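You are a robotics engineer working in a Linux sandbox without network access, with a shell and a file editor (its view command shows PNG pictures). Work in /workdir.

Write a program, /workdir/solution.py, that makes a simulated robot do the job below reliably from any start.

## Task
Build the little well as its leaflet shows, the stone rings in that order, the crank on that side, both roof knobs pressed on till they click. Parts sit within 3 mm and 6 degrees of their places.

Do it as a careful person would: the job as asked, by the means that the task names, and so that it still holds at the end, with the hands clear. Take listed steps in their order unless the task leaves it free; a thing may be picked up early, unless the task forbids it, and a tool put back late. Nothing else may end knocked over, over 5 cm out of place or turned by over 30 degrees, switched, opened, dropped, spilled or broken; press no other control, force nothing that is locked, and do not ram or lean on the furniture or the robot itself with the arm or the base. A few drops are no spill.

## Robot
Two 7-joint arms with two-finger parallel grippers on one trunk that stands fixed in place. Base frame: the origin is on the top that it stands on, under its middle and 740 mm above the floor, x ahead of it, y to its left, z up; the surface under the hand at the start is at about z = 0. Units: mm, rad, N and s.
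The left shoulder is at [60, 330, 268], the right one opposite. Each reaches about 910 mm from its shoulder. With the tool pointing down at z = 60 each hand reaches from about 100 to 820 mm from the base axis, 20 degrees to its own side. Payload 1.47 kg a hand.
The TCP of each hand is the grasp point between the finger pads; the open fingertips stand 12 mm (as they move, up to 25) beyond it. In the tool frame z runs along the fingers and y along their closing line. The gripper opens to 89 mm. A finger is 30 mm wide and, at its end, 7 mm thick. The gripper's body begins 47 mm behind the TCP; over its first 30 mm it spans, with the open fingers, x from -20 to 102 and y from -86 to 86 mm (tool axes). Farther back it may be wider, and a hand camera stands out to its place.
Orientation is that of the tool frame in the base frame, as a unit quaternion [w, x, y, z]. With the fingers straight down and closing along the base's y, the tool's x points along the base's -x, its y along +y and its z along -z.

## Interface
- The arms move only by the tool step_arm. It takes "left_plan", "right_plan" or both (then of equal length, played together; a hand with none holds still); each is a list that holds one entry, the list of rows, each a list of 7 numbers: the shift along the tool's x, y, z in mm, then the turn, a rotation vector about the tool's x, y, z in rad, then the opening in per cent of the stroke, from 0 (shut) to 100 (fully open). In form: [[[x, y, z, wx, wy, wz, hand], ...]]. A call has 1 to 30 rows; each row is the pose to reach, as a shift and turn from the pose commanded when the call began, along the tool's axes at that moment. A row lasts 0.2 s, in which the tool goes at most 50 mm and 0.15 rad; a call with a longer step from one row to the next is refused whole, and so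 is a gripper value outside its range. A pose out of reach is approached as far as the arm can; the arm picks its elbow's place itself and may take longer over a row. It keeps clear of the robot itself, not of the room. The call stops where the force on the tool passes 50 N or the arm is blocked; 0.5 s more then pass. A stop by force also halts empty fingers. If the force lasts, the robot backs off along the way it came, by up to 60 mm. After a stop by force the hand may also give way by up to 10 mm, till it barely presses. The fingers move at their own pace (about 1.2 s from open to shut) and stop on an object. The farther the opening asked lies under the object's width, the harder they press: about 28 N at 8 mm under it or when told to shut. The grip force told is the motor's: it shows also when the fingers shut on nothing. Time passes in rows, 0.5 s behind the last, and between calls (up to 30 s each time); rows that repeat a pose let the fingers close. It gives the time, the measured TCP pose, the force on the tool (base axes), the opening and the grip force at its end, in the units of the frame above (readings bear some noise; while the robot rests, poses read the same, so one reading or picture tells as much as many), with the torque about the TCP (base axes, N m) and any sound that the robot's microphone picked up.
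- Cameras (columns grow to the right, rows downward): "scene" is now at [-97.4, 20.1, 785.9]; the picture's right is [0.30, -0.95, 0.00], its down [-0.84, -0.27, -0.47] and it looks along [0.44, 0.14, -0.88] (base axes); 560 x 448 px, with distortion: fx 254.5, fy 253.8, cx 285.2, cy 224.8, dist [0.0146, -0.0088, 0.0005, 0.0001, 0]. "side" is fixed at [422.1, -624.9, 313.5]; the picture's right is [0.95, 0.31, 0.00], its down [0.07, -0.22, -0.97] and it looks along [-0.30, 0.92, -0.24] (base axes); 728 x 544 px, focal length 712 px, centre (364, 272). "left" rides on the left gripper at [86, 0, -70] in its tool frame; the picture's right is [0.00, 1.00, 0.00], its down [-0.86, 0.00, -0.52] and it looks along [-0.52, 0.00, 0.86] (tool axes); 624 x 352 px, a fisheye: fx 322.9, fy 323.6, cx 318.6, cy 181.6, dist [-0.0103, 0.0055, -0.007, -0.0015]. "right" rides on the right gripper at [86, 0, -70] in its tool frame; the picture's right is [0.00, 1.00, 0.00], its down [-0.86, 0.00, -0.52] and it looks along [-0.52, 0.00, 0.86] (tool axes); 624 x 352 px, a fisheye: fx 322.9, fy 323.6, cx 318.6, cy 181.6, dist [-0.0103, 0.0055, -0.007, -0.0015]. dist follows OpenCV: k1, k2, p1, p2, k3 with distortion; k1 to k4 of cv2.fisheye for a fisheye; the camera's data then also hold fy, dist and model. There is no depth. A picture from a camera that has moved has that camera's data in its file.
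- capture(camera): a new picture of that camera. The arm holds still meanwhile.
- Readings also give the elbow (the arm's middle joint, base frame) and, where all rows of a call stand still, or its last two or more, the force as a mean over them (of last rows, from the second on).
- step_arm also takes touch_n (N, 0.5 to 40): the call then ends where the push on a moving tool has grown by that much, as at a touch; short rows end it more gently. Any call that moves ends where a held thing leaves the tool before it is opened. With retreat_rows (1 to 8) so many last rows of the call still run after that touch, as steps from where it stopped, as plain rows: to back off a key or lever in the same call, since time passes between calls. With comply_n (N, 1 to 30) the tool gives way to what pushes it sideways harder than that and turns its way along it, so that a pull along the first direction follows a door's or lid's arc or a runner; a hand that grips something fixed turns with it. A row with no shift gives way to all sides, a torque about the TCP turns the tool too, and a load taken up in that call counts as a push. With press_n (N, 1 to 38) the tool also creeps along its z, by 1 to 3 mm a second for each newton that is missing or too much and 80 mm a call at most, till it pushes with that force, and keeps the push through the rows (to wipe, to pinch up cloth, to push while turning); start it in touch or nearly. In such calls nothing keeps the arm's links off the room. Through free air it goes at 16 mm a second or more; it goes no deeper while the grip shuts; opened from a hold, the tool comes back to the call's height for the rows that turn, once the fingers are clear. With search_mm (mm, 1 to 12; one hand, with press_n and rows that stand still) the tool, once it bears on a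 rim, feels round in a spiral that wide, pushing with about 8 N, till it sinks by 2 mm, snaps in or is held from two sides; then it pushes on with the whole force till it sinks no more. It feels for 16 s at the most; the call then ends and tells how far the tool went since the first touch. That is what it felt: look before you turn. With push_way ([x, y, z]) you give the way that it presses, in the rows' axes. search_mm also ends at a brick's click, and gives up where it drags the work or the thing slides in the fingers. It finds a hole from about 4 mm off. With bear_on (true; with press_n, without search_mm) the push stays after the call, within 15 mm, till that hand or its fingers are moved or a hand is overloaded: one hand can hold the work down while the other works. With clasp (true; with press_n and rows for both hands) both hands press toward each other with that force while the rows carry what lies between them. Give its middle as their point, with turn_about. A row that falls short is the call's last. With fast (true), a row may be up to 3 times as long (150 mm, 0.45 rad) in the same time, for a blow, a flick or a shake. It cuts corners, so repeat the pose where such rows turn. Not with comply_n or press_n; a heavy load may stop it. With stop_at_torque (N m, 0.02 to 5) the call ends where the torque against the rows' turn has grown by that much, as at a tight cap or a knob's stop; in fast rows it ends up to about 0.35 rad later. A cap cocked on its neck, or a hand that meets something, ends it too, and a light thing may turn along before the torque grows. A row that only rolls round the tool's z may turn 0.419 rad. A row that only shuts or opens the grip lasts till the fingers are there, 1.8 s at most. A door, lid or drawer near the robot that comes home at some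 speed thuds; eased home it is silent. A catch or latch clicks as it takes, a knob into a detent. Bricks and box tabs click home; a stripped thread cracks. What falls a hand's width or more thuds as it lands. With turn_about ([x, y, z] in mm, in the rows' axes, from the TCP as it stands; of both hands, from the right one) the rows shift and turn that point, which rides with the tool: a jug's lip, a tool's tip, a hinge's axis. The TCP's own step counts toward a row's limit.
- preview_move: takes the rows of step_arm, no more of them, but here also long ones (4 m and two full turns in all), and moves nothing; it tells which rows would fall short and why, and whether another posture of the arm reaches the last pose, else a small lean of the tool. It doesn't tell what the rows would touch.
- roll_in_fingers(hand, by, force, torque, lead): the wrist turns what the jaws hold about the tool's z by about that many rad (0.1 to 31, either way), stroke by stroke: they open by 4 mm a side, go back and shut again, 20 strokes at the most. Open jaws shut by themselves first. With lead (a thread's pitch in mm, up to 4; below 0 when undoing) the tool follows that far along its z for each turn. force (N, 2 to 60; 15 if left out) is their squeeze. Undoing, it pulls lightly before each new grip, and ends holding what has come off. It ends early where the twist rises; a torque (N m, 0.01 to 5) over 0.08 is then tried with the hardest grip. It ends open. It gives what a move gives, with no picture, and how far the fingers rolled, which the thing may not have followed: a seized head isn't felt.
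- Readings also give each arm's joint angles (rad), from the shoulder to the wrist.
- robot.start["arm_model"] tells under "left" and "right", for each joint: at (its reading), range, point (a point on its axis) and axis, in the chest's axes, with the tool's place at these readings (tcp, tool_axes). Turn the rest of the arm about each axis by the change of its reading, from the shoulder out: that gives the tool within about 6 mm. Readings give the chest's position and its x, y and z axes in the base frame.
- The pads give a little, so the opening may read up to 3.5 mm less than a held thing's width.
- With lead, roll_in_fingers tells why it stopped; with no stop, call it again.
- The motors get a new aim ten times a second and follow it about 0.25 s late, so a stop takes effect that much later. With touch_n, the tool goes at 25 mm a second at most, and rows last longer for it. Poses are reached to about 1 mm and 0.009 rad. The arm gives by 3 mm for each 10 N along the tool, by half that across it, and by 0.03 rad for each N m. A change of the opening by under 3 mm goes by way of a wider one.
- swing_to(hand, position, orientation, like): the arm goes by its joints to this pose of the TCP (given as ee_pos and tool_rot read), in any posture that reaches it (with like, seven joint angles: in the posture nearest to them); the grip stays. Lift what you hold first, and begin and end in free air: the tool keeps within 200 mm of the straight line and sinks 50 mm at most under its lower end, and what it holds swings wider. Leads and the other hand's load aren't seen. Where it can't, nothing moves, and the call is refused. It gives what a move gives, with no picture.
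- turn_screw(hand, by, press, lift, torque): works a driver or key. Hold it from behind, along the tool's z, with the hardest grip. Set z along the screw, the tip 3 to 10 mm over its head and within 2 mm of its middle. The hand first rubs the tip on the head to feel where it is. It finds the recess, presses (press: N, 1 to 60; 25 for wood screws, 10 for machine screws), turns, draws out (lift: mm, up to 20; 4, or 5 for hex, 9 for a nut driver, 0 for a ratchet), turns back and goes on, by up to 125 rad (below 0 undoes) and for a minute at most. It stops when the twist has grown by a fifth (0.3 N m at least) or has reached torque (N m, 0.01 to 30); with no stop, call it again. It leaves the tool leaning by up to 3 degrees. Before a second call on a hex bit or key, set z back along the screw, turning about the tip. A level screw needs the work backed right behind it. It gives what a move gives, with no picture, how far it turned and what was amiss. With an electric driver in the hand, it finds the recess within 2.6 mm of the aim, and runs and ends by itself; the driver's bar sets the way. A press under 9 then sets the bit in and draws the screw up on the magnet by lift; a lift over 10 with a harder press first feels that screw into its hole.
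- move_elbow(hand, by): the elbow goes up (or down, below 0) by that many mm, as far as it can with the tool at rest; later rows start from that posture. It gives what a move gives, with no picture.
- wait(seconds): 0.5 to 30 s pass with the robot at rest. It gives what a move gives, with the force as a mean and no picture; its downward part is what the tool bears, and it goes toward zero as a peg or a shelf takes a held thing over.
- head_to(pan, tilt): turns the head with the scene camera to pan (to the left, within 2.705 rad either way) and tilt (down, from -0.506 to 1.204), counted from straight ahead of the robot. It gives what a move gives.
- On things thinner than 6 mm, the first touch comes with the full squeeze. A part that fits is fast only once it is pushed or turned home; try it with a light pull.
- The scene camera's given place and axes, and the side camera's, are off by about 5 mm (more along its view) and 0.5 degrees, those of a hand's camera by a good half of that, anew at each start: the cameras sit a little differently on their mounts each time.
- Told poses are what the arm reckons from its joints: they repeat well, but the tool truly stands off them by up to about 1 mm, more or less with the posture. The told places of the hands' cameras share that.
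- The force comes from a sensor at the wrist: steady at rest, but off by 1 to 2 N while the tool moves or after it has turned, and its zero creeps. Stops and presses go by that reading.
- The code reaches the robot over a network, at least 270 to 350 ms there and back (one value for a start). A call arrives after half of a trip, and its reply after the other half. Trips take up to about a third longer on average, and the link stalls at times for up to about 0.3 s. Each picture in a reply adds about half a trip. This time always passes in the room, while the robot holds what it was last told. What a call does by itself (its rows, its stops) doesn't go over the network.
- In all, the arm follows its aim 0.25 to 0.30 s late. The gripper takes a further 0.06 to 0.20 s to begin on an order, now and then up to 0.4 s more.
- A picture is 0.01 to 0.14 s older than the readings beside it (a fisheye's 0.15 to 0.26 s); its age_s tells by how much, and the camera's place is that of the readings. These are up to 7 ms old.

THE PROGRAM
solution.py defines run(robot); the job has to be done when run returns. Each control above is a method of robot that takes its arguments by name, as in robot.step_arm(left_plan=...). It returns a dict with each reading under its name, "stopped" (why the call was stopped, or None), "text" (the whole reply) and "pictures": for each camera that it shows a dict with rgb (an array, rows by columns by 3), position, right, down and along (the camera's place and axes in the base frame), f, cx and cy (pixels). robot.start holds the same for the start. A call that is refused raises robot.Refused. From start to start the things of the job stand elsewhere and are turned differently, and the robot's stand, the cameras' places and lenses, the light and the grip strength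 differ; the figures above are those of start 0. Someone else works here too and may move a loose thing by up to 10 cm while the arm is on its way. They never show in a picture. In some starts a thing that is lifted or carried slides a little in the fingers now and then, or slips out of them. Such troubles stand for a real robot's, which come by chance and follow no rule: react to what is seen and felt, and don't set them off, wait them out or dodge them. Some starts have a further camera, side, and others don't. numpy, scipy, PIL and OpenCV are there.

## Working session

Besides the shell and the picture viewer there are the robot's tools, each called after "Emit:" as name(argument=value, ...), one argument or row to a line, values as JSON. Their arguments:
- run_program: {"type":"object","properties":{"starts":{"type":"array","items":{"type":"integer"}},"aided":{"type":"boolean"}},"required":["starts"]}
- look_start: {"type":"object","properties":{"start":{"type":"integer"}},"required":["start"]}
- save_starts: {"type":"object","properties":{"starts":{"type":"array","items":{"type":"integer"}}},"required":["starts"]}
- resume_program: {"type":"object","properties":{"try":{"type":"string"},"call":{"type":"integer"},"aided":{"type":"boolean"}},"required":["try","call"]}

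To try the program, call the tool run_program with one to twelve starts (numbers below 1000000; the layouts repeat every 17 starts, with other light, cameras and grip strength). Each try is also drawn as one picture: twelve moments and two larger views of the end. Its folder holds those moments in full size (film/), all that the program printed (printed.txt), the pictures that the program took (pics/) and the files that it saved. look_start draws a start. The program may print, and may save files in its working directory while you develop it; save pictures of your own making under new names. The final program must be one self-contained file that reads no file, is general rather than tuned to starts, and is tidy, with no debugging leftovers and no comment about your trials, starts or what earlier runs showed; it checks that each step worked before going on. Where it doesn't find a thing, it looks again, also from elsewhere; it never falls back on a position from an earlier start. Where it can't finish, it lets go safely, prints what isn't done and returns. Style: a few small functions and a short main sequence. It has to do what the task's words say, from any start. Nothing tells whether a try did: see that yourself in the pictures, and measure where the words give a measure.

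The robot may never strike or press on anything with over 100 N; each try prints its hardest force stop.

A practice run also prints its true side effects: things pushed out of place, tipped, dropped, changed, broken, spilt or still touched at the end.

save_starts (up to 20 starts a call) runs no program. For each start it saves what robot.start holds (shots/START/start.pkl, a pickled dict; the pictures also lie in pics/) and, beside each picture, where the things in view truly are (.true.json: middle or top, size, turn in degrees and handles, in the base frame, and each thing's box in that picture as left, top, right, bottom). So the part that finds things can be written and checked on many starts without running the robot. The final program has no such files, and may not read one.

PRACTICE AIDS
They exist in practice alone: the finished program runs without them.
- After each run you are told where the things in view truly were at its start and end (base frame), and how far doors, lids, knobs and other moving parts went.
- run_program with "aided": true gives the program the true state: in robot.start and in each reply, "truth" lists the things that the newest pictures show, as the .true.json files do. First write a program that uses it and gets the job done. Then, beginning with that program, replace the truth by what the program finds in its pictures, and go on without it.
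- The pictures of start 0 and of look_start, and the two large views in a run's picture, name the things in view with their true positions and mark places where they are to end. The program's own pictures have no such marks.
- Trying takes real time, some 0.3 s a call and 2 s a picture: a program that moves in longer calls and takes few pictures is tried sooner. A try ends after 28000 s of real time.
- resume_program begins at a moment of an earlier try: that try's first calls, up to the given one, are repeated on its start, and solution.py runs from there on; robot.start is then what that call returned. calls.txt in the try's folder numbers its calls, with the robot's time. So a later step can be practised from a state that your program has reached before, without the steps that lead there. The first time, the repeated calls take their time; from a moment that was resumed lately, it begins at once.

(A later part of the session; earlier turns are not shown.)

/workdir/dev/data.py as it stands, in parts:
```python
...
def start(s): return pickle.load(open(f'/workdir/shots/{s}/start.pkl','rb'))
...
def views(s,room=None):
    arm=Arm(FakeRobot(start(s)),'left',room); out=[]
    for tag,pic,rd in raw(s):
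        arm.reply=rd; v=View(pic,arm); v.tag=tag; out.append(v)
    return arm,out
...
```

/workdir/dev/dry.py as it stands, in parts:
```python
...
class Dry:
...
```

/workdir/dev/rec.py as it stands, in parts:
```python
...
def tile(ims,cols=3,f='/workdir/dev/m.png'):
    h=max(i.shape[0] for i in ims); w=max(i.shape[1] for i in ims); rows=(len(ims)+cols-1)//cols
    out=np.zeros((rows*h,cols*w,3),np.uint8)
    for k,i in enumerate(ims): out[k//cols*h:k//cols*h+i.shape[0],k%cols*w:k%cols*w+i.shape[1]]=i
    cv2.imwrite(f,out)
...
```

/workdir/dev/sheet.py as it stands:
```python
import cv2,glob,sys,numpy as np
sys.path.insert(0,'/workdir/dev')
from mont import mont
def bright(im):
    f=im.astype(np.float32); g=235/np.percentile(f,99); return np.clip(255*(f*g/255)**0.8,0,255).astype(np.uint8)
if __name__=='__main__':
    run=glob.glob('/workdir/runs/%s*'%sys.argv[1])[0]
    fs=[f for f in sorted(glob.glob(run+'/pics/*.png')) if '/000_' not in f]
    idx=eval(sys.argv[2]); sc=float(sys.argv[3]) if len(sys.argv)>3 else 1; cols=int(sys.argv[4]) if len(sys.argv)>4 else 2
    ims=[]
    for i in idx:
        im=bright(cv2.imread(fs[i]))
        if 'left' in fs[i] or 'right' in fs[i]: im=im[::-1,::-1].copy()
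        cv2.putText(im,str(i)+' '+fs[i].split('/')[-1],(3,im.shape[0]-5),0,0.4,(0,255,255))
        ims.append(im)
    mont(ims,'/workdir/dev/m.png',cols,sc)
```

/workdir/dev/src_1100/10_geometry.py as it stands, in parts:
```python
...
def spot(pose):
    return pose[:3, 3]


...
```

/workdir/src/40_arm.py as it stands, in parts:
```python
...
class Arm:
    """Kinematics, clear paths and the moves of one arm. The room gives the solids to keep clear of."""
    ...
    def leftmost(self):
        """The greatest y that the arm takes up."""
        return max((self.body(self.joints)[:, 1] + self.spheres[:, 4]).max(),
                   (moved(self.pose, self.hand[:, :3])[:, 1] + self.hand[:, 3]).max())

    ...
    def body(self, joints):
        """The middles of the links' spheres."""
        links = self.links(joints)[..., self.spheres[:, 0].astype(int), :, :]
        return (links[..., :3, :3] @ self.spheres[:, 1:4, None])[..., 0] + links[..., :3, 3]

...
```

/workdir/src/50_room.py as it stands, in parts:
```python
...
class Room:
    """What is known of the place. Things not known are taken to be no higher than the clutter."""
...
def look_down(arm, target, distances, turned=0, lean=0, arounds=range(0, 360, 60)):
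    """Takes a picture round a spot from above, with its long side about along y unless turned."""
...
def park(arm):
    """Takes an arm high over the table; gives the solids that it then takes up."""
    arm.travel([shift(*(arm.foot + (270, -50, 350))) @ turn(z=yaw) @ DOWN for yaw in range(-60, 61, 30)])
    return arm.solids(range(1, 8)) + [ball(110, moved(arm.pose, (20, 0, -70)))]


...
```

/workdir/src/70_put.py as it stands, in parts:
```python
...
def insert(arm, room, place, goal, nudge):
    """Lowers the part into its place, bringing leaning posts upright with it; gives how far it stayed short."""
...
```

```bash
cd /workdir; ls runs | tail -15; d=$(ls -d runs/027*151*); ls $d; cat $d/calls.txt | cut -c1-300; cat $d/log.txt; cat $d/printed.txt; cat dev/rec.py; cat dev/dry.py
```

```text
026_start97
026_start98
026_start99
027_start136
027_start137
027_start138
027_start140
027_start141
027_start143
027_start147
027_start148
027_start149
027_start150
027_start151
027_start152
all.pks
calls.txt
exam.pks
film
film.png
log.txt
pics
printed.txt
record.pks
solution.py
1 2.8 s swing_to
2 8.1 s swing_to
3 11.2 s swing_to
  TEXT the left forearm leant on something, up to 58 N
  STOP swing_to stopped (left hand): the arm was blocked (forearm on something outside); the commanded pose is now the measured one opening 88.80
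FAILED a swing went astray: stopped (left hand): the arm was blocked (forearm on something outside); the commanded pose is now the measured one
END 11.20 0.73
Not done: a swing went astray: stopped (left hand): the arm was blocked (forearm on something outside); the commanded pose is now the measured one; left to fit: all
import sys; sys.path.insert(0,'/workdir/dev')
from data import *
def items(d):
    if os.path.exists(d+'/record.pkl'): return pickle.load(open(d+'/record.pkl','rb'))
    f=open(d+'/record.pks','rb'); out=[]
    while f.peek(1): out.append(pickle.load(f))
    return out
def record(run,only=None):
    d=glob.glob('/workdir/runs/%s*'%run)[0]; s=int(d.split('start')[-1])%17
    arm=Arm(FakeRobot(start(s)),'left',None); out=[]
    for tag,name,(pic,rd,me),extra in items(d):
        if only and name not in only: continue
        a=Arm.__new__(Arm); a.__dict__.update(arm.__dict__); a.reply=rd; a.mount_error=me
        v=View(pic,a); v.tag,v.name,v.extra,v.pic=tag,name,extra,pic; out.append(v)
    return out
def zoom(v,centre,half=(80,60),sc=4,solids=(),screens=(),cols=((0,0,255),(0,255,0),(255,0,0))):
    im=bright(v.pic['rgb'][...,::-1].copy()) if hasattr(v,'pic') else bgr(v)
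    im=cv2.resize(im,None,fx=sc,fy=sc,interpolation=cv2.INTER_CUBIC)
    for S_,c in zip(solids,cols): draw(im,v,S_,c,sc,screens)
    u,w=(v.project(np.array(centre,float))*sc).astype(int); hx,hy=half[0]*sc,half[1]*sc
    im=cv2.copyMakeBorder(im,hy*3,hy*3,hx*3,hx*3,cv2.BORDER_CONSTANT)
    return im[w+2*hy:w+4*hy,u+2*hx:u+4*hx][::-1,::-1].copy()
def tile(ims,cols=3,f='/workdir/dev/m.png'):
    h=max(i.shape[0] for i in ims); w=max(i.shape[1] for i in ims); rows=(len(ims)+cols-1)//cols
    out=np.zeros((rows*h,cols*w,3),np.uint8)
    for k,i in enumerate(ims): out[k//cols*h:k//cols*h+i.shape[0],k%cols*w:k%cols*w+i.shape[1]]=i
    cv2.imwrite(f,out)
def every(run):
    d=glob.glob('/workdir/runs/%s*'%run)[0]; s=int(d.split('start')[-1])%17
    room=Room(); arm=Arm(FakeRobot(start(s)),'left',room); out=[]; f=open(d+'/all.pks','rb')
    while f.peek(1):
        pic,rd,me=pickle.load(f)
        a=Arm.__new__(Arm); a.__dict__.update(arm.__dict__); a.reply=rd; a.mount_error=me
        v=View(pic,a); v.pic=pic; v.truth=rd.get('truth'); out.append(v)
    return out
def state(run,k):
    d=glob.glob('/workdir/runs/%s*'%run)[0]; s=pickle.load(open(d+'/state%d.pkl'%k,'rb'))
    room=Room(); arm=Arm(FakeRobot(s['start']),'left',room)
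    arm.mount_error, arm.aim, arm.grip = s['mount'], s['aim'], s['grip']
    room.wall, room.wall_strength, room.clutter, room.idle_arm = s['wall'], 9, s['clutter'], [Solid(*x) for x in s['idle']]
    room.base.pose, room.leaflet.pose, room.block.pose = s['poses']
    room.parts = [Thing(n, p) for n, p, *_ in s['parts']]
    room.base.riders, room.block.riders = ([t for t, x in zip(room.parts, s['parts']) if x[k]] for k in (2, 3))
    return arm,room,[(n, Place(*p)) for n, p in s['steps']]
class Lazy:
    """views of a run, made on demand"""
    def __init__(s,run):
        d=glob.glob('/workdir/runs/%s*'%run)[0]; n=int(d.split('start')[-1])%17
        s.arm=Arm(FakeRobot(start(n)),'left',Room()); s.f=open(d+'/all.pks','rb'); s.at=[]; s.rd=[]
        while s.f.peek(1):
            s.at.append(s.f.tell()); s.rd.append(pickle.load(s.f)[1])
    def __len__(s): return len(s.at)
    def __getitem__(s,k):
        s.f.seek(s.at[k]); pic,rd,me=pickle.load(s.f)
        a=Arm.__new__(Arm); a.__dict__.update(s.arm.__dict__); a.reply=rd; a.mount_error=me
        v=View(pic,a); v.pic=pic; v.truth=rd.get('truth'); return v
def stream(d,only):
    s=int(d.split('start')[-1])%17; arm=Arm(FakeRobot(start(s)),'left',None); arm.robot=None; f=open(d+'/record.pks','rb')
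    while f.peek(1):
        try: tag,name,(pic,rd,me),extra=pickle.load(f)
        except Exception: return
        if name in only:
            a=Arm.__new__(Arm); a.__dict__.update(arm.__dict__); a.reply=rd; a.mount_error=me
            v=View(pic,a); v.tag,v.name,v.extra,v.pic,v.truth=tag,name,extra,pic,rd.get('truth') or []; yield v
# planning only: kinematic fake robot, perfect perception
from data import *
import time,sys,copy
def quat(P): return np.roll(Rotation.from_matrix(P[:3,:3]).as_quat(),1).tolist()
class Dry:
    class Refused(Exception): pass
    def __init__(s,st):
        s.start=st; s.r={k:v for k,v in st.items() if k not in('pictures','arm_model')}; s.r['text']=''; s.r['stopped']=None; s.arms={}; s.width=0; s.calls=0; s.minwall=1e3; s.minself=1e3; s.trace=[]
    def set(s,h,j):
        a=s.arms[h]; P=a.tools(j); s.r=dict(s.r); s.r.update({h+'_joint angles':j.tolist(),h+'_ee_pos':spot(P).tolist(),h+'_tool_rot':quat(P)})
    def swing_to(s,hand,position,orientation,like): s.calls+=1; s.set(hand,np.array(like)); s.minself=min(s.minself,s.arms[hand].link_room(np.array([like]))[0]); s.trace.append(('swing',np.array(like))); return s.r
    def preview_move(s,**k): return {'text':'every row is in reach'}
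    def step_arm(s,left_plan,**o):
        s.calls+=1; a=s.arms['left']; j=np.array(s.r['left_joint angles']); P=a.aim
        for row in left_plan[0]:
            goal=P@twist([*row[:3],*np.degrees(row[3:6])]); j,miss=a.converge(j[None],goal[None],6); j=j[0]
            lr=a.link_room(j[None])[0]; s.minself=min(s.minself,lr)
            if miss[0]>2 or (j<a.limits[:,0]).any() or (j>a.limits[:,1]).any(): print('   !! limit',j,miss)
        s.set('left',j); s.r['left_gripper_width']=max(row[6]*.888,s.width if row[6]==0 else 0); return s.r
def setup(s,jitter=None):
    st=start(s); rb=Dry(st); room=Room(); arm=Arm(rb,'left',room); right=Arm(rb,'right',room); rb.arms=dict(left=arm,right=right)
    room.wall=13+arm.leftmost(); room.idle_arm=park(right); T=runtruth(s)
    room.base.pose=T['base'][0]; room.wall=spot(room.base.pose)[1]+340; room.leaflet.pose=T['leaflet'][0]; room.block.pose=T['block'][0]; room.clutter=55
    room.block.riders=[Thing('post',P) for P in T['post']]; room.parts=list(room.block.riders)+[Thing(k,P) for k in T if k not in('post','block','base','leaflet') for P in T[k]]
    return rb,arm,room
def patch(rb=None,verbose=False):
  S.log=(lambda *a:print('     ',*[('%.2f'%x if isinstance(x,float) else x) for x in a]) if a[0] in ('offer','hold','set down') else None) if verbose else (lambda *a:print('[set down',a[1],a[2][:2].round(),'tilt %.0f]'%a[4],end=' ') if a[0]=='set down' else print('[%s lean %.0f c %.0f]'%(a[1],a[7],a[3]),end=' ') if a[0]=='hold' else print('[drag',*a[1:],']',end=' ') if a[0]=='drag' else None); S.DEV=lambda *a:None
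  class NoView: screens=[]; arm=None
  def again(arm,room,part): arm.robot.width=part.kind.pinch.width; room.views.append(NoView())
  Arm.look=lambda s:NoView(); S.look_again=again; S.measure_hold=lambda *a:True; S.measure_base=lambda *a:None; S.measure_posts=lambda *a:None; S.faced=lambda n,p,*a:p
  S.fit=lambda shape,pose,*a,**k:Fit(pose,1.0,1.0); S.read_rings=lambda *a:['grey ring','cream ring','grey ring','red ring']; S.read_crank=lambda *a:0
  def insert(arm,room,place,goal,nudge):
    home=room.base.pose@goal@inv(arm.held); come_down(arm,home,5); arm.clicked=True; return 0
  S.insert=insert
  def find(arm,room,thing,around): thing.kind=KINDS[thing.name]; P=thing.haunts[-1]; thing.pose=P if abs(tilt(P)-90)<6 and thing.kind.lying else shift(*spot(P)[:2])@turn(z=heading(P))
  S.find=find
  _drag=S.drag
  def drag(arm,room,part):
    ways=[]; log0=S.log; S.log=lambda *a:(ways.append(a[2]),log0(*a)); arm.robot.width=0
    try: _drag(arm,room,part)
    finally: S.log=log0
    part.pose=shift(*ways[0]*0.6)@part.haunts[-1]
  S.drag=drag
def build(rb,arm,room):
    for name,place in read_steps(arm,room):
        rb.minself=1e3; n=len(rb.trace); t1=time.process_time(); print('  ',name,end=' ')
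        try: fit_part(arm,room,name,place)
        except Trouble as e: print('FAILED',e); break
        print('swings',len(rb.trace)-n,'room %.0f'%rb.minself,'cpu %.1f'%(time.process_time()-t1),flush=True)
    withdraw(arm,room)
if __name__=='__main__':
  patch()
  for s in map(int,sys.argv[1:]):
    rb,arm,room=setup(s); print('== layout',s); build(rb,arm,room)
```

```bash
cd /workdir; cat dev/data.py; ls shots | head -50; ls runs/027_start151/film runs/027_start151/pics
```

```text
import sys,glob,pickle,numpy as np,cv2
sys.path.insert(0,'/workdir'); sys.path.insert(0,'/workdir/dev')
import solution as S
from solution import *
from plan import truth,BASE
from ortho import stack
from sheet import bright
np.set_printoptions(precision=2,suppress=True,linewidth=200)
class FakeRobot:
    class Refused(Exception): pass
    def __init__(s,start): s.start=start
def start(s): return pickle.load(open(f'/workdir/shots/{s}/start.pkl','rb'))
def raw(s): return pickle.load(open(sorted(glob.glob(f'/workdir/runs/00[789]_start{s}/data.pkl'))[-1],'rb'))
def views(s,room=None):
    arm=Arm(FakeRobot(start(s)),'left',room); out=[]
    for tag,pic,rd in raw(s):
        arm.reply=rd; v=View(pic,arm); v.tag=tag; out.append(v)
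    return arm,out
def bgr(v): return bright(np.clip(v.rgb,0,255).astype(np.uint8)[...,::-1].copy())
def draw(im,v,solids,col=(0,0,255),sc=1,screens=()):
    eye=spot(v.camera); p,_=outline(solids,eye,1.0); ok=~hidden(solids,p,eye)&v.sees(p,screens)
    for x,y in (v.project(p[ok])+0.5)*sc-0.5:
        im[int(round(y)),int(round(x))]=col
    return im
import re,os
def runtruth(s):
    T={}
    for t in truth(s):
        c=np.array(t['centre'],float); P=shift(c[0],c[1])@turn(z=t['yaw']); n=t['name']
        k={'grey stone ring':'grey ring','cream stone ring':'cream ring','red stone ring':'red ring','toy pail':'pail','well post':'post','windlass':'windlass','tie beam':'beam','well roof':'roof','roof knob':'knob','well leaflet':'leaflet'}.get(n)
        if k=='post': P=P@shift(0,6,5)
        if k=='windlass': P=P@shift(-11.7,-6,0)
        if k: T.setdefault(k,[]).append(P)
    a,b=T['post']; T['block']=[shift(*((spot(a)+spot(b))/2)[:2])@turn(z=heading(a))]
    T['base']=[shift(*BASE[s])@turn(z=-90)]
    if 'leaflet' not in T: T['leaflet']=[{1:shift(633,605)@turn(z=-90),11:shift(638,188)@turn(z=-89)}[s]]
    T['leaflet']=[T['leaflet'][0]@shift(0,-98,0)]
    return T
def calviews(s,room=None):
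    arm,V=views(s,room); f=f'/workdir/dev/cache_cal{s}.pkl'
    if not os.path.exists(f):
        p=calibrate(arm,KINDS['base'].shape,shift(*BASE[s])@turn(z=-90),[v for v in V if v.tag=='base']); pickle.dump((p,arm.mount_error),open(f,'wb'))
    p,arm.mount_error=pickle.load(open(f,'rb'))
    return arm,V,p
def apart(kind, a, b):
    ends = kind.probes[[0, -1]] * (bool(kind.period), bool(kind.period), 1)
    return min(norm(moved(a, ends) - moved(b @ spin, ends), axis=1).max() for spin in spins(kind.period))
0
1
10
100
101
102
103
104
105
106
107
108
109
11
110
111
112
113
114
115
116
117
118
119
12
13
14
15
16
2
3
4
5
6
7
8
9
runs/027_start151/film:
00_0s.png
01_0s.png
02_0s.png
03_8s.png
04_8s.png
05_8s.png
06_8s.png
07_8s.png
08_8s.png
09_11s.png
10_11s.png
11_11s.png

runs/027_start151/pics:
000_left.json
000_left.png
000_right.json
000_right.png
000_scene.json
000_scene.png
000_side.json
000_side.png
```

Emit:
save_starts(
  starts=[151,147],
)

```text
shots/151: start.pkl, pics/000_scene.true.json, pics/000_right.true.json, pics/000_left.true.json, pics/000_side.true.json
shots/147: start.pkl, pics/000_scene.true.json, pics/000_right.true.json, pics/000_left.true.json, pics/000_side.true.json
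```

View /workdir/runs/027_start151/film.png

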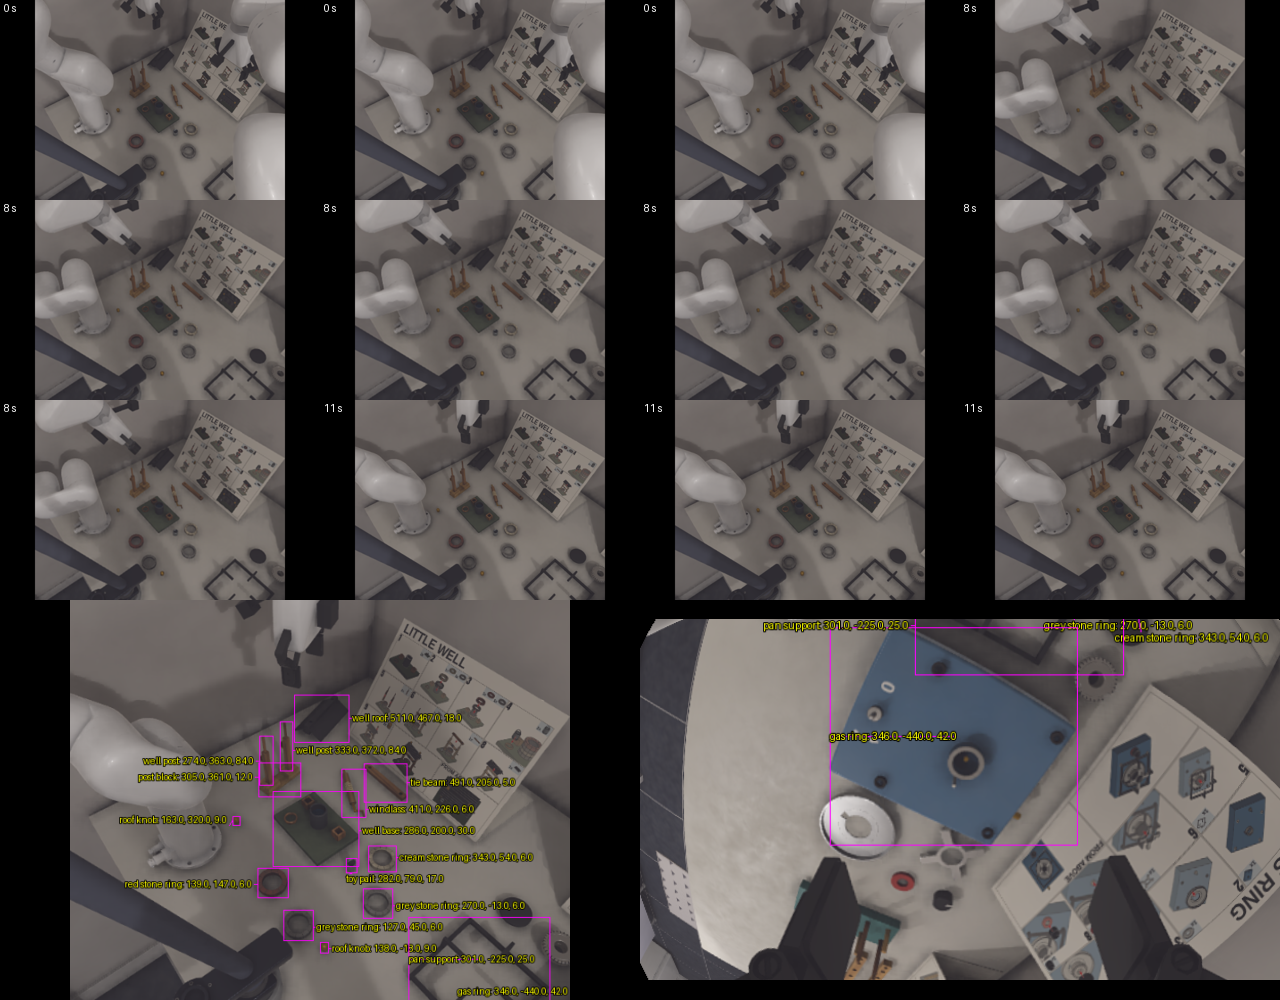

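```bash
cd /workdir/dev; export OMP_NUM_THREADS=1 OPENBLAS_NUM_THREADS=1; cat > z1.py <<'P'
from dry import *
import os
for s in sorted(int(x) for x in os.listdir('../shots')):
    st=start(s); rb=Dry(st); room=Room(); arm=Arm(rb,'left',room); right=Arm(rb,'right',room); rb.arms=dict(left=arm,right=right)
    wall=BASE[s%17][1]+340
    lm=arm.leftmost(); room.wall=13+lm; room.idle_arm=park(right); j0=arm.joints; p0=spot(arm.pose)
    Arm.look=lambda s:None; room.note=lambda v:room.views.append(v); rb.trace=[]
    st0=p0[1]-100
    look_down(arm,(280,st0,0),(400,440))
    J=[j0]+[t[1] for t in rb.trace]
    mx=max([(arm.body(np.linspace(a,b,40))[...,1]+arm.spheres[:,4]).max() for a,b in zip(J,J[1:])] or [0])
    print(s,s%17,'wall',wall,'leftmost %.0f'%lm,'max body y %.0f'%mx,p0,j0,'->',[j for j in J[1:]])
P
python3 z1.py
```

```text
0 0 wall 490 leftmost 486 max body y 486 [364.7 285.1 322.7] [ 0.26 -0.59 -0.08  2.3  -0.04  1.43 -2.95] -> [array([ 0.52, -0.2 ,  0.17,  1.94,  0.13,  1.85, -2.4 ])]
1 1 wall 940 leftmost 820 max body y 777 [ 68.3 730.6 325.5] [-1.51 -0.27 -0.04  2.04 -0.01  1.37  1.6 ] -> [array([-1.14, -0.14,  0.2 ,  1.87, -0.1 ,  1.65,  2.19]), array([-0.66,  0.05,  0.  ,  1.79, -0.33,  1.73,  2.51])]
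2 2 wall 540 leftmost 521 max body y 476 [473.6 431.7 270.8] [-1.46 -0.4   1.06  2.09  0.36  1.28  2.6 ] -> [array([-0.95, -1.02,  0.51,  2.34,  0.27,  1.97,  2.5 ])]
3 3 wall 490 leftmost 465 max body y 465 [379.7  96.4 288.3] [ 0.78 -0.28 -0.13  2.15 -0.04  1.27 -2.48] -> [array([ 0.87, -0.08, -0.2 ,  1.86,  0.16,  1.57, -2.46]), array([ 0.88,  0.13, -0.19,  1.71,  0.36,  1.73, -2.47])]
4 4 wall 540 leftmost 530 max body y 530 [396.1 238.7 270.1] [ 0.8  -0.49 -0.44  2.33 -0.21  1.26 -2.68] -> [array([ 1.  , -0.15, -0.51,  1.88,  0.19,  1.87, -2.62])]
5 5 wall 540 leftmost 508 max body y 508 [390.2 249.2 293.6] [ 0.55 -0.49 -0.24  2.3  -0.12  1.32 -2.79] -> [array([ 0.67, -0.16, -0.22,  1.9 ,  0.21,  1.89, -2.67])]
6 6 wall 490 leftmost 484 max body y 484 [422.7 188.8 315. ] [ 0.68 -0.32 -0.26  2.1  -0.08  1.35 -2.69] -> [array([ 0.78, -0.05, -0.22,  1.8 ,  0.28,  1.86, -2.57])]
7 7 wall 490 leftmost 476 max body y 476 [427.8 177.5 277.8] [ 0.68 -0.28 -0.26  2.17 -0.07  1.24 -2.68] -> [array([ 0.68, -0.14, -0.01,  1.96,  0.17,  1.53, -2.47]), array([ 0.8 , -0.04, -0.22,  1.89,  0.28,  1.75, -2.58])]
8 8 wall 540 leftmost 511 max body y 465 [432.1 421.2 259.4] [-0.67 -0.34  0.38  2.26  0.13  1.2   2.79] -> [array([-0.87, -1.  ,  0.49,  2.34,  0.26,  1.97,  2.58])]
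9 9 wall 490 leftmost 445 max body y 401 [408.  355.7 280.9] [-0.55 -0.48  0.39  2.31  0.18  1.29  2.9 ] -> [array([-0.36, -0.73,  0.32,  2.34,  0.21,  1.37,  1.45]), array([-0.28, -1.03,  0.36,  2.52,  0.33,  1.33, -0.08])]
10 10 wall 540 leftmost 459 max body y 423 [489.7 369.8 293.6] [-0.91 -0.22  0.74  2.02  0.16  1.29  2.92] -> [array([-0.98, -0.4 ,  0.91,  1.93,  0.19,  1.7 ,  2.72]), array([-0.65, -0.43,  0.83,  1.99,  0.09,  1.95,  2.69])]
11 11 wall 540 leftmost 498 max body y 452 [381.8 408.5 307.6] [-0.64 -0.54  0.32  2.28  0.16  1.38  2.74] -> [array([-0.87, -1.01,  0.51,  2.33,  0.29,  1.98,  2.6 ])]
12 12 wall 540 leftmost 524 max body y 524 [427.8 273.9 254.1] [ 0.8  -0.41 -0.56  2.31 -0.23  1.2  -2.78] -> [array([ 0.66, -0.4 , -0.42,  2.15, -0.16,  1.37, -2.83]), array([ 0.93, -0.21, -0.49,  1.93,  0.14,  1.89, -2.66])]
13 13 wall 540 leftmost 454 max body y 408 [452.4 364.1 327.8] [-1.08 -0.45  0.8   2.04  0.32  1.44  2.76] -> [array([-0.64, -0.42,  0.84,  1.99,  0.09,  1.95,  2.7 ])]
14 14 wall 590 leftmost 559 max body y 514 [435.6 469.9 286.4] [-0.47 -0.26  0.1   2.15  0.03  1.26  2.76] -> [array([-0.66, -0.37,  0.45,  2.11,  0.01,  1.59,  2.6 ]), array([-0.43, -0.41,  0.47,  2.2 , -0.1 ,  1.77,  2.58])]
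15 15 wall 540 leftmost 546 max body y 501 [412.  456.6 322.3] [-1.16 -0.47  0.65  2.12  0.28  1.42  2.53] -> [array([-1.06, -1.02,  0.51,  2.34,  0.24,  1.95,  2.39])]
16 16 wall 490 leftmost 486 max body y 486 [433.1 279.8 263.5] [ 0.44 -0.35 -0.27  2.28 -0.1   1.2  -2.92] -> [array([ 0.53, -0.19,  0.17,  1.93,  0.14,  1.85, -2.39])]
100 15 wall 540 leftmost 429 max body y 389 [315.1 339.8 284.9] [-1.1  -1.1   0.64  2.48  0.57  1.65  2.42] -> [array([-0.65, -1.01,  0.48,  2.42,  0.41,  1.52,  1.23]), array([-0.4 , -1.07,  0.46,  2.5 ,  0.44,  1.38, -0.13])]
101 16 wall 490 leftmost 494 max body y 460 [463.2 404.1 252.7] [-0.39 -0.22  0.19  2.2   0.04  1.16  2.92] -> [array([-0.12, -1.04,  0.21,  2.44,  0.15,  1.47,  1.61]), array([-0.28, -1.65,  0.15,  2.78,  0.28,  1.47, -0.2 ])]
102 0 wall 490 leftmost 452 max body y 406 [461.6 362.4 283.7] [-1.03 -0.39  0.81  2.13  0.29  1.29  2.81] -> [array([-0.74, -0.7 ,  0.57,  2.14,  0.3 ,  1.48,  1.33]), array([-0.31, -1.03,  0.36,  2.52,  0.34,  1.34, -0.1 ])]
103 1 wall 940 leftmost 820 max body y 777 [ 68.1 730.6 350.8] [-1.52 -0.26 -0.03  1.96 -0.01  1.44  1.6 ] -> [array([-1.14, -0.14,  0.2 ,  1.83, -0.1 ,  1.68,  2.19]), array([-0.66,  0.05,  0.  ,  1.79, -0.32,  1.73,  2.51])]
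104 2 wall 540 leftmost 472 max body y 427 [445.1 383.1 342.3] [-1.18 -0.49  0.81  2.01  0.35  1.49  2.68] -> [array([-0.67, -0.46,  0.81,  2.01,  0.07,  1.94,  2.63])]
105 3 wall 490 leftmost 477 max body y 477 [427.7 177.1 289.2] [ 0.68 -0.28 -0.26  2.15 -0.07  1.27 -2.68] -> [array([ 0.79, -0.03, -0.22,  1.78,  0.29,  1.85, -2.55])]
106 4 wall 540 leftmost 422 max body y 401 [409.5 332.5 296. ] [-0.47 -0.48  0.37  2.27  0.17  1.33  2.97] -> [array([-0.51, -0.78,  0.46,  2.3 ,  0.33,  1.43,  1.4 ]), array([-0.3 , -1.03,  0.44,  2.5 ,  0.39,  1.35, -0.05])]
107 5 wall 540 leftmost 415 max body y 390 [459.  325.8 271.7] [-1.02 -0.45  0.88  2.17  0.35  1.28  2.85] -> [array([-0.61, -0.7 ,  0.61,  2.27,  0.31,  1.36,  1.45]), array([-0.28, -1.03,  0.44,  2.5 ,  0.38,  1.34, -0.02])]
108 6 wall 490 leftmost 485 max body y 485 [351.9 171.9 334.5] [ 0.46 -0.5   0.03  2.2   0.01  1.44 -2.66] -> [array([ 0.6 , -0.03, -0.02,  1.77,  0.3 ,  1.85, -2.55])]
109 7 wall 490 leftmost 477 max body y 477 [359.4 156.3 345.4] [ 0.46 -0.45  0.05  2.13  0.02  1.45 -2.63] -> [array([ 0.42,  0.  ,  0.18,  1.74,  0.31,  1.85, -2.52])]
110 8 wall 540 leftmost 527 max body y 527 [365.3 284.  321.6] [ 0.54 -0.61 -0.28  2.29 -0.16  1.44 -2.81] -> [array([ 0.91, -0.22, -0.49,  1.94,  0.13,  1.89, -2.68])]
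111 9 wall 490 leftmost 387 max body y 388 [443.  298.  272.4] [-0.99 -0.54  0.89  2.21  0.43  1.32  2.85] -> [array([-0.64, -0.77,  0.61,  2.21,  0.3 ,  1.92,  2.4 ])]
112 10 wall 540 leftmost 517 max body y 517 [373.6 272.4 316.6] [ 0.51 -0.57 -0.25  2.29 -0.13  1.41 -2.82] -> [array([ 0.5 , -0.36, -0.19,  2.03,  0.06,  1.72, -2.8 ]), array([ 0.94, -0.21, -0.5 ,  1.93,  0.15,  1.89, -2.66])]
113 11 wall 540 leftmost 549 max body y 503 [447.  459.6 270.3] [-1.21 -0.34  0.79  2.15  0.25  1.24  2.61] -> [array([-1.06, -1.01,  0.52,  2.34,  0.24,  1.94,  2.39])]
114 12 wall 540 leftmost 506 max body y 464 [443.8 416.2 244.5] [-1.06 -0.38  0.75  2.26  0.27  1.17  2.68] -> [array([-1.24, -0.45,  0.79,  1.96,  0.32,  1.51,  2.62]), array([-0.89, -1.02,  0.51,  2.34,  0.28,  1.98,  2.57])]
115 13 wall 540 leftmost 537 max body y 537 [374.8 271.6 350.6] [ 0.69 -0.58 -0.36  2.18 -0.19  1.52 -2.75] -> [array([ 0.93, -0.2 , -0.5 ,  1.93,  0.15,  1.88, -2.66])]
116 14 wall 590 leftmost 504 max body y 458 [445.2 414.9 291.8] [-0.65 -0.31  0.38  2.15  0.12  1.28  2.82] -> [array([-0.84, -1.  ,  0.49,  2.34,  0.27,  1.97,  2.61])]
117 15 wall 540 leftmost 529 max body y 483 [342.6 439.1 350.7] [-0.76 -0.62  0.27  2.22  0.16  1.53  2.6 ] -> [array([-0.76, -0.93,  0.41,  2.35,  0.19,  1.92,  2.64])]
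118 16 wall 490 leftmost 484 max body y 484 [388.  252.5 340.9] [ 0.34 -0.48 -0.08  2.17 -0.04  1.45 -2.87] -> [array([ 0.45, -0.15, -0.03,  1.9 ,  0.22,  1.89, -2.7 ])]
119 0 wall 490 leftmost 493 max body y 465 [494.5 403.1 285.3] [-0.43 -0.13  0.24  2.01  0.03  1.25  2.95] -> [array([-0.27, -1.65,  0.15,  2.79,  0.27,  1.47, -0.19])]
147 11 wall 540 leftmost 474 max body y 428 [412.1 384.9 327.5] [-0.98 -0.55  0.63  2.15  0.31  1.46  2.68] -> [array([-0.68, -0.46,  0.81,  2.02,  0.07,  1.94,  2.62])]
151 15 wall 540 leftmost 486 max body y 440 [400.2 396.5 311.7] [-0.59 -0.48  0.32  2.23  0.15  1.37  2.81] -> [array([-0.19, -1.65,  0.16,  2.79,  0.24,  1.46, -0.12])]
```

```bash
cd /workdir; python3 -c "
import cv2,numpy as np
a=[cv2.imread('runs/027_start151/film/%s.png'%n) for n in ('00_0s','03_8s')]; print(a[0].shape)
b=[cv2.imread('runs/027_start151/pics/000_%s.png'%n) for n in ('scene','side')]
import sys; sys.path.insert(0,'dev')
from rec import *
tile([bright(x) for x in a+b],2)"
```

```text
(400, 640, 3)
```

View /workdir/dev/m.png

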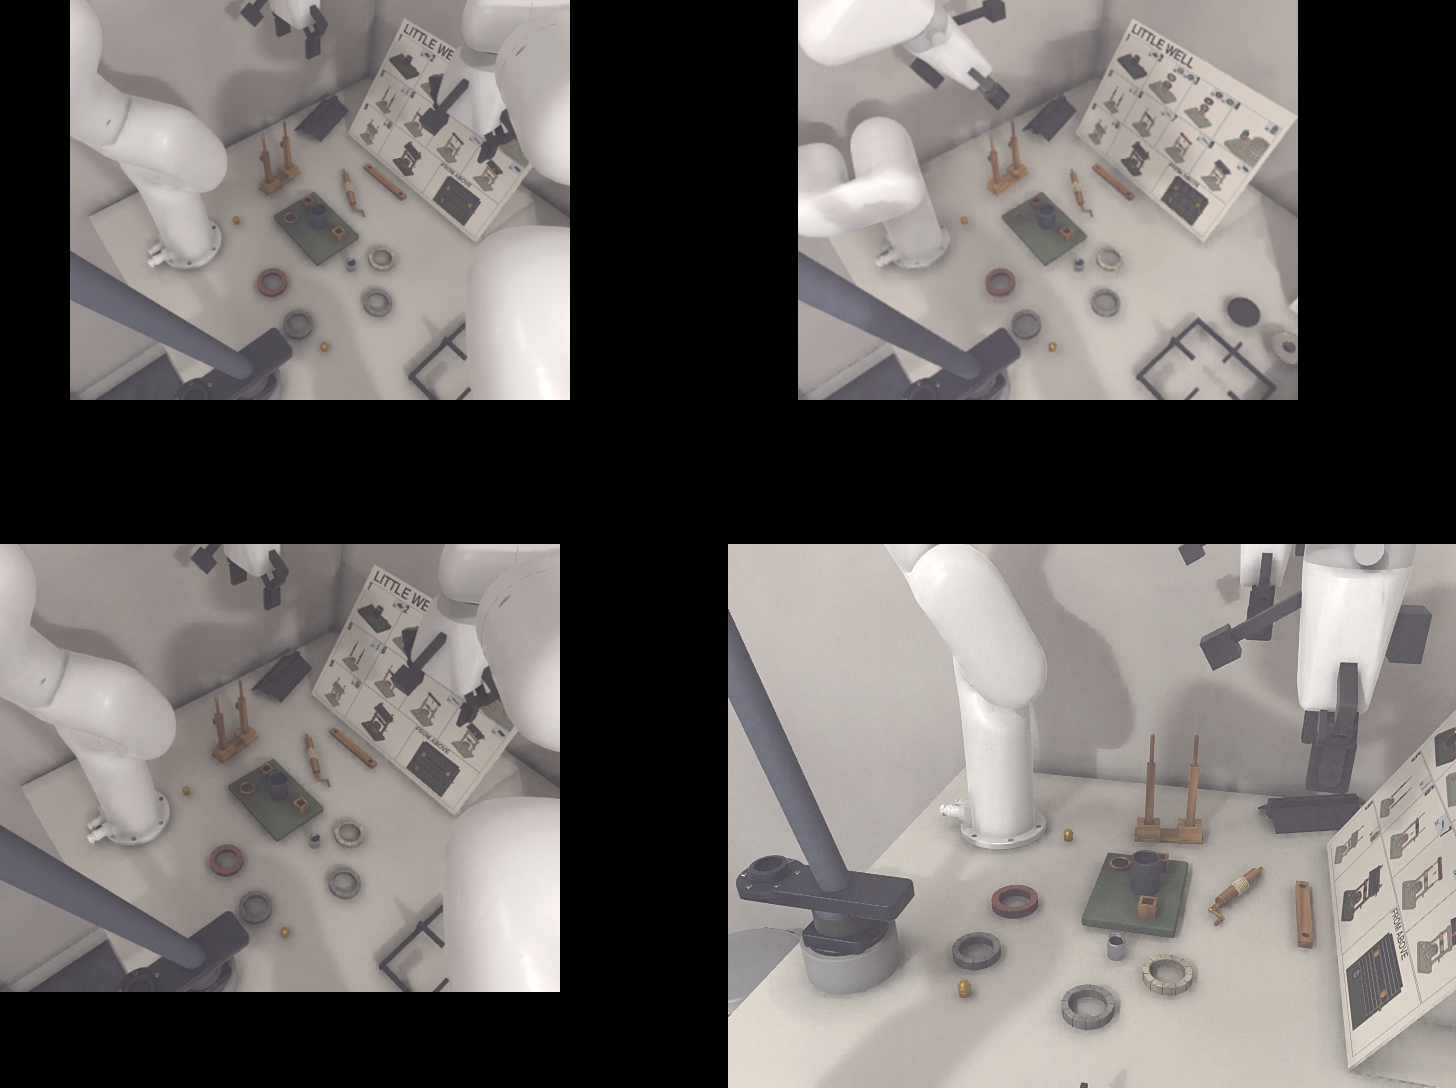

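```bash
cd /workdir; cp solution.py dev/solution_027.py; cat > solution.py <<'P'
def run(robot):
    for pan, tilt in ((2.7, 0.7), (2.7, 0.1), (1.9, 0.7), (-2.7, 0.6)):
        robot.head_to(pan=pan, tilt=tilt)
        robot.capture(camera="scene")
P
```

```text
(no output)
```

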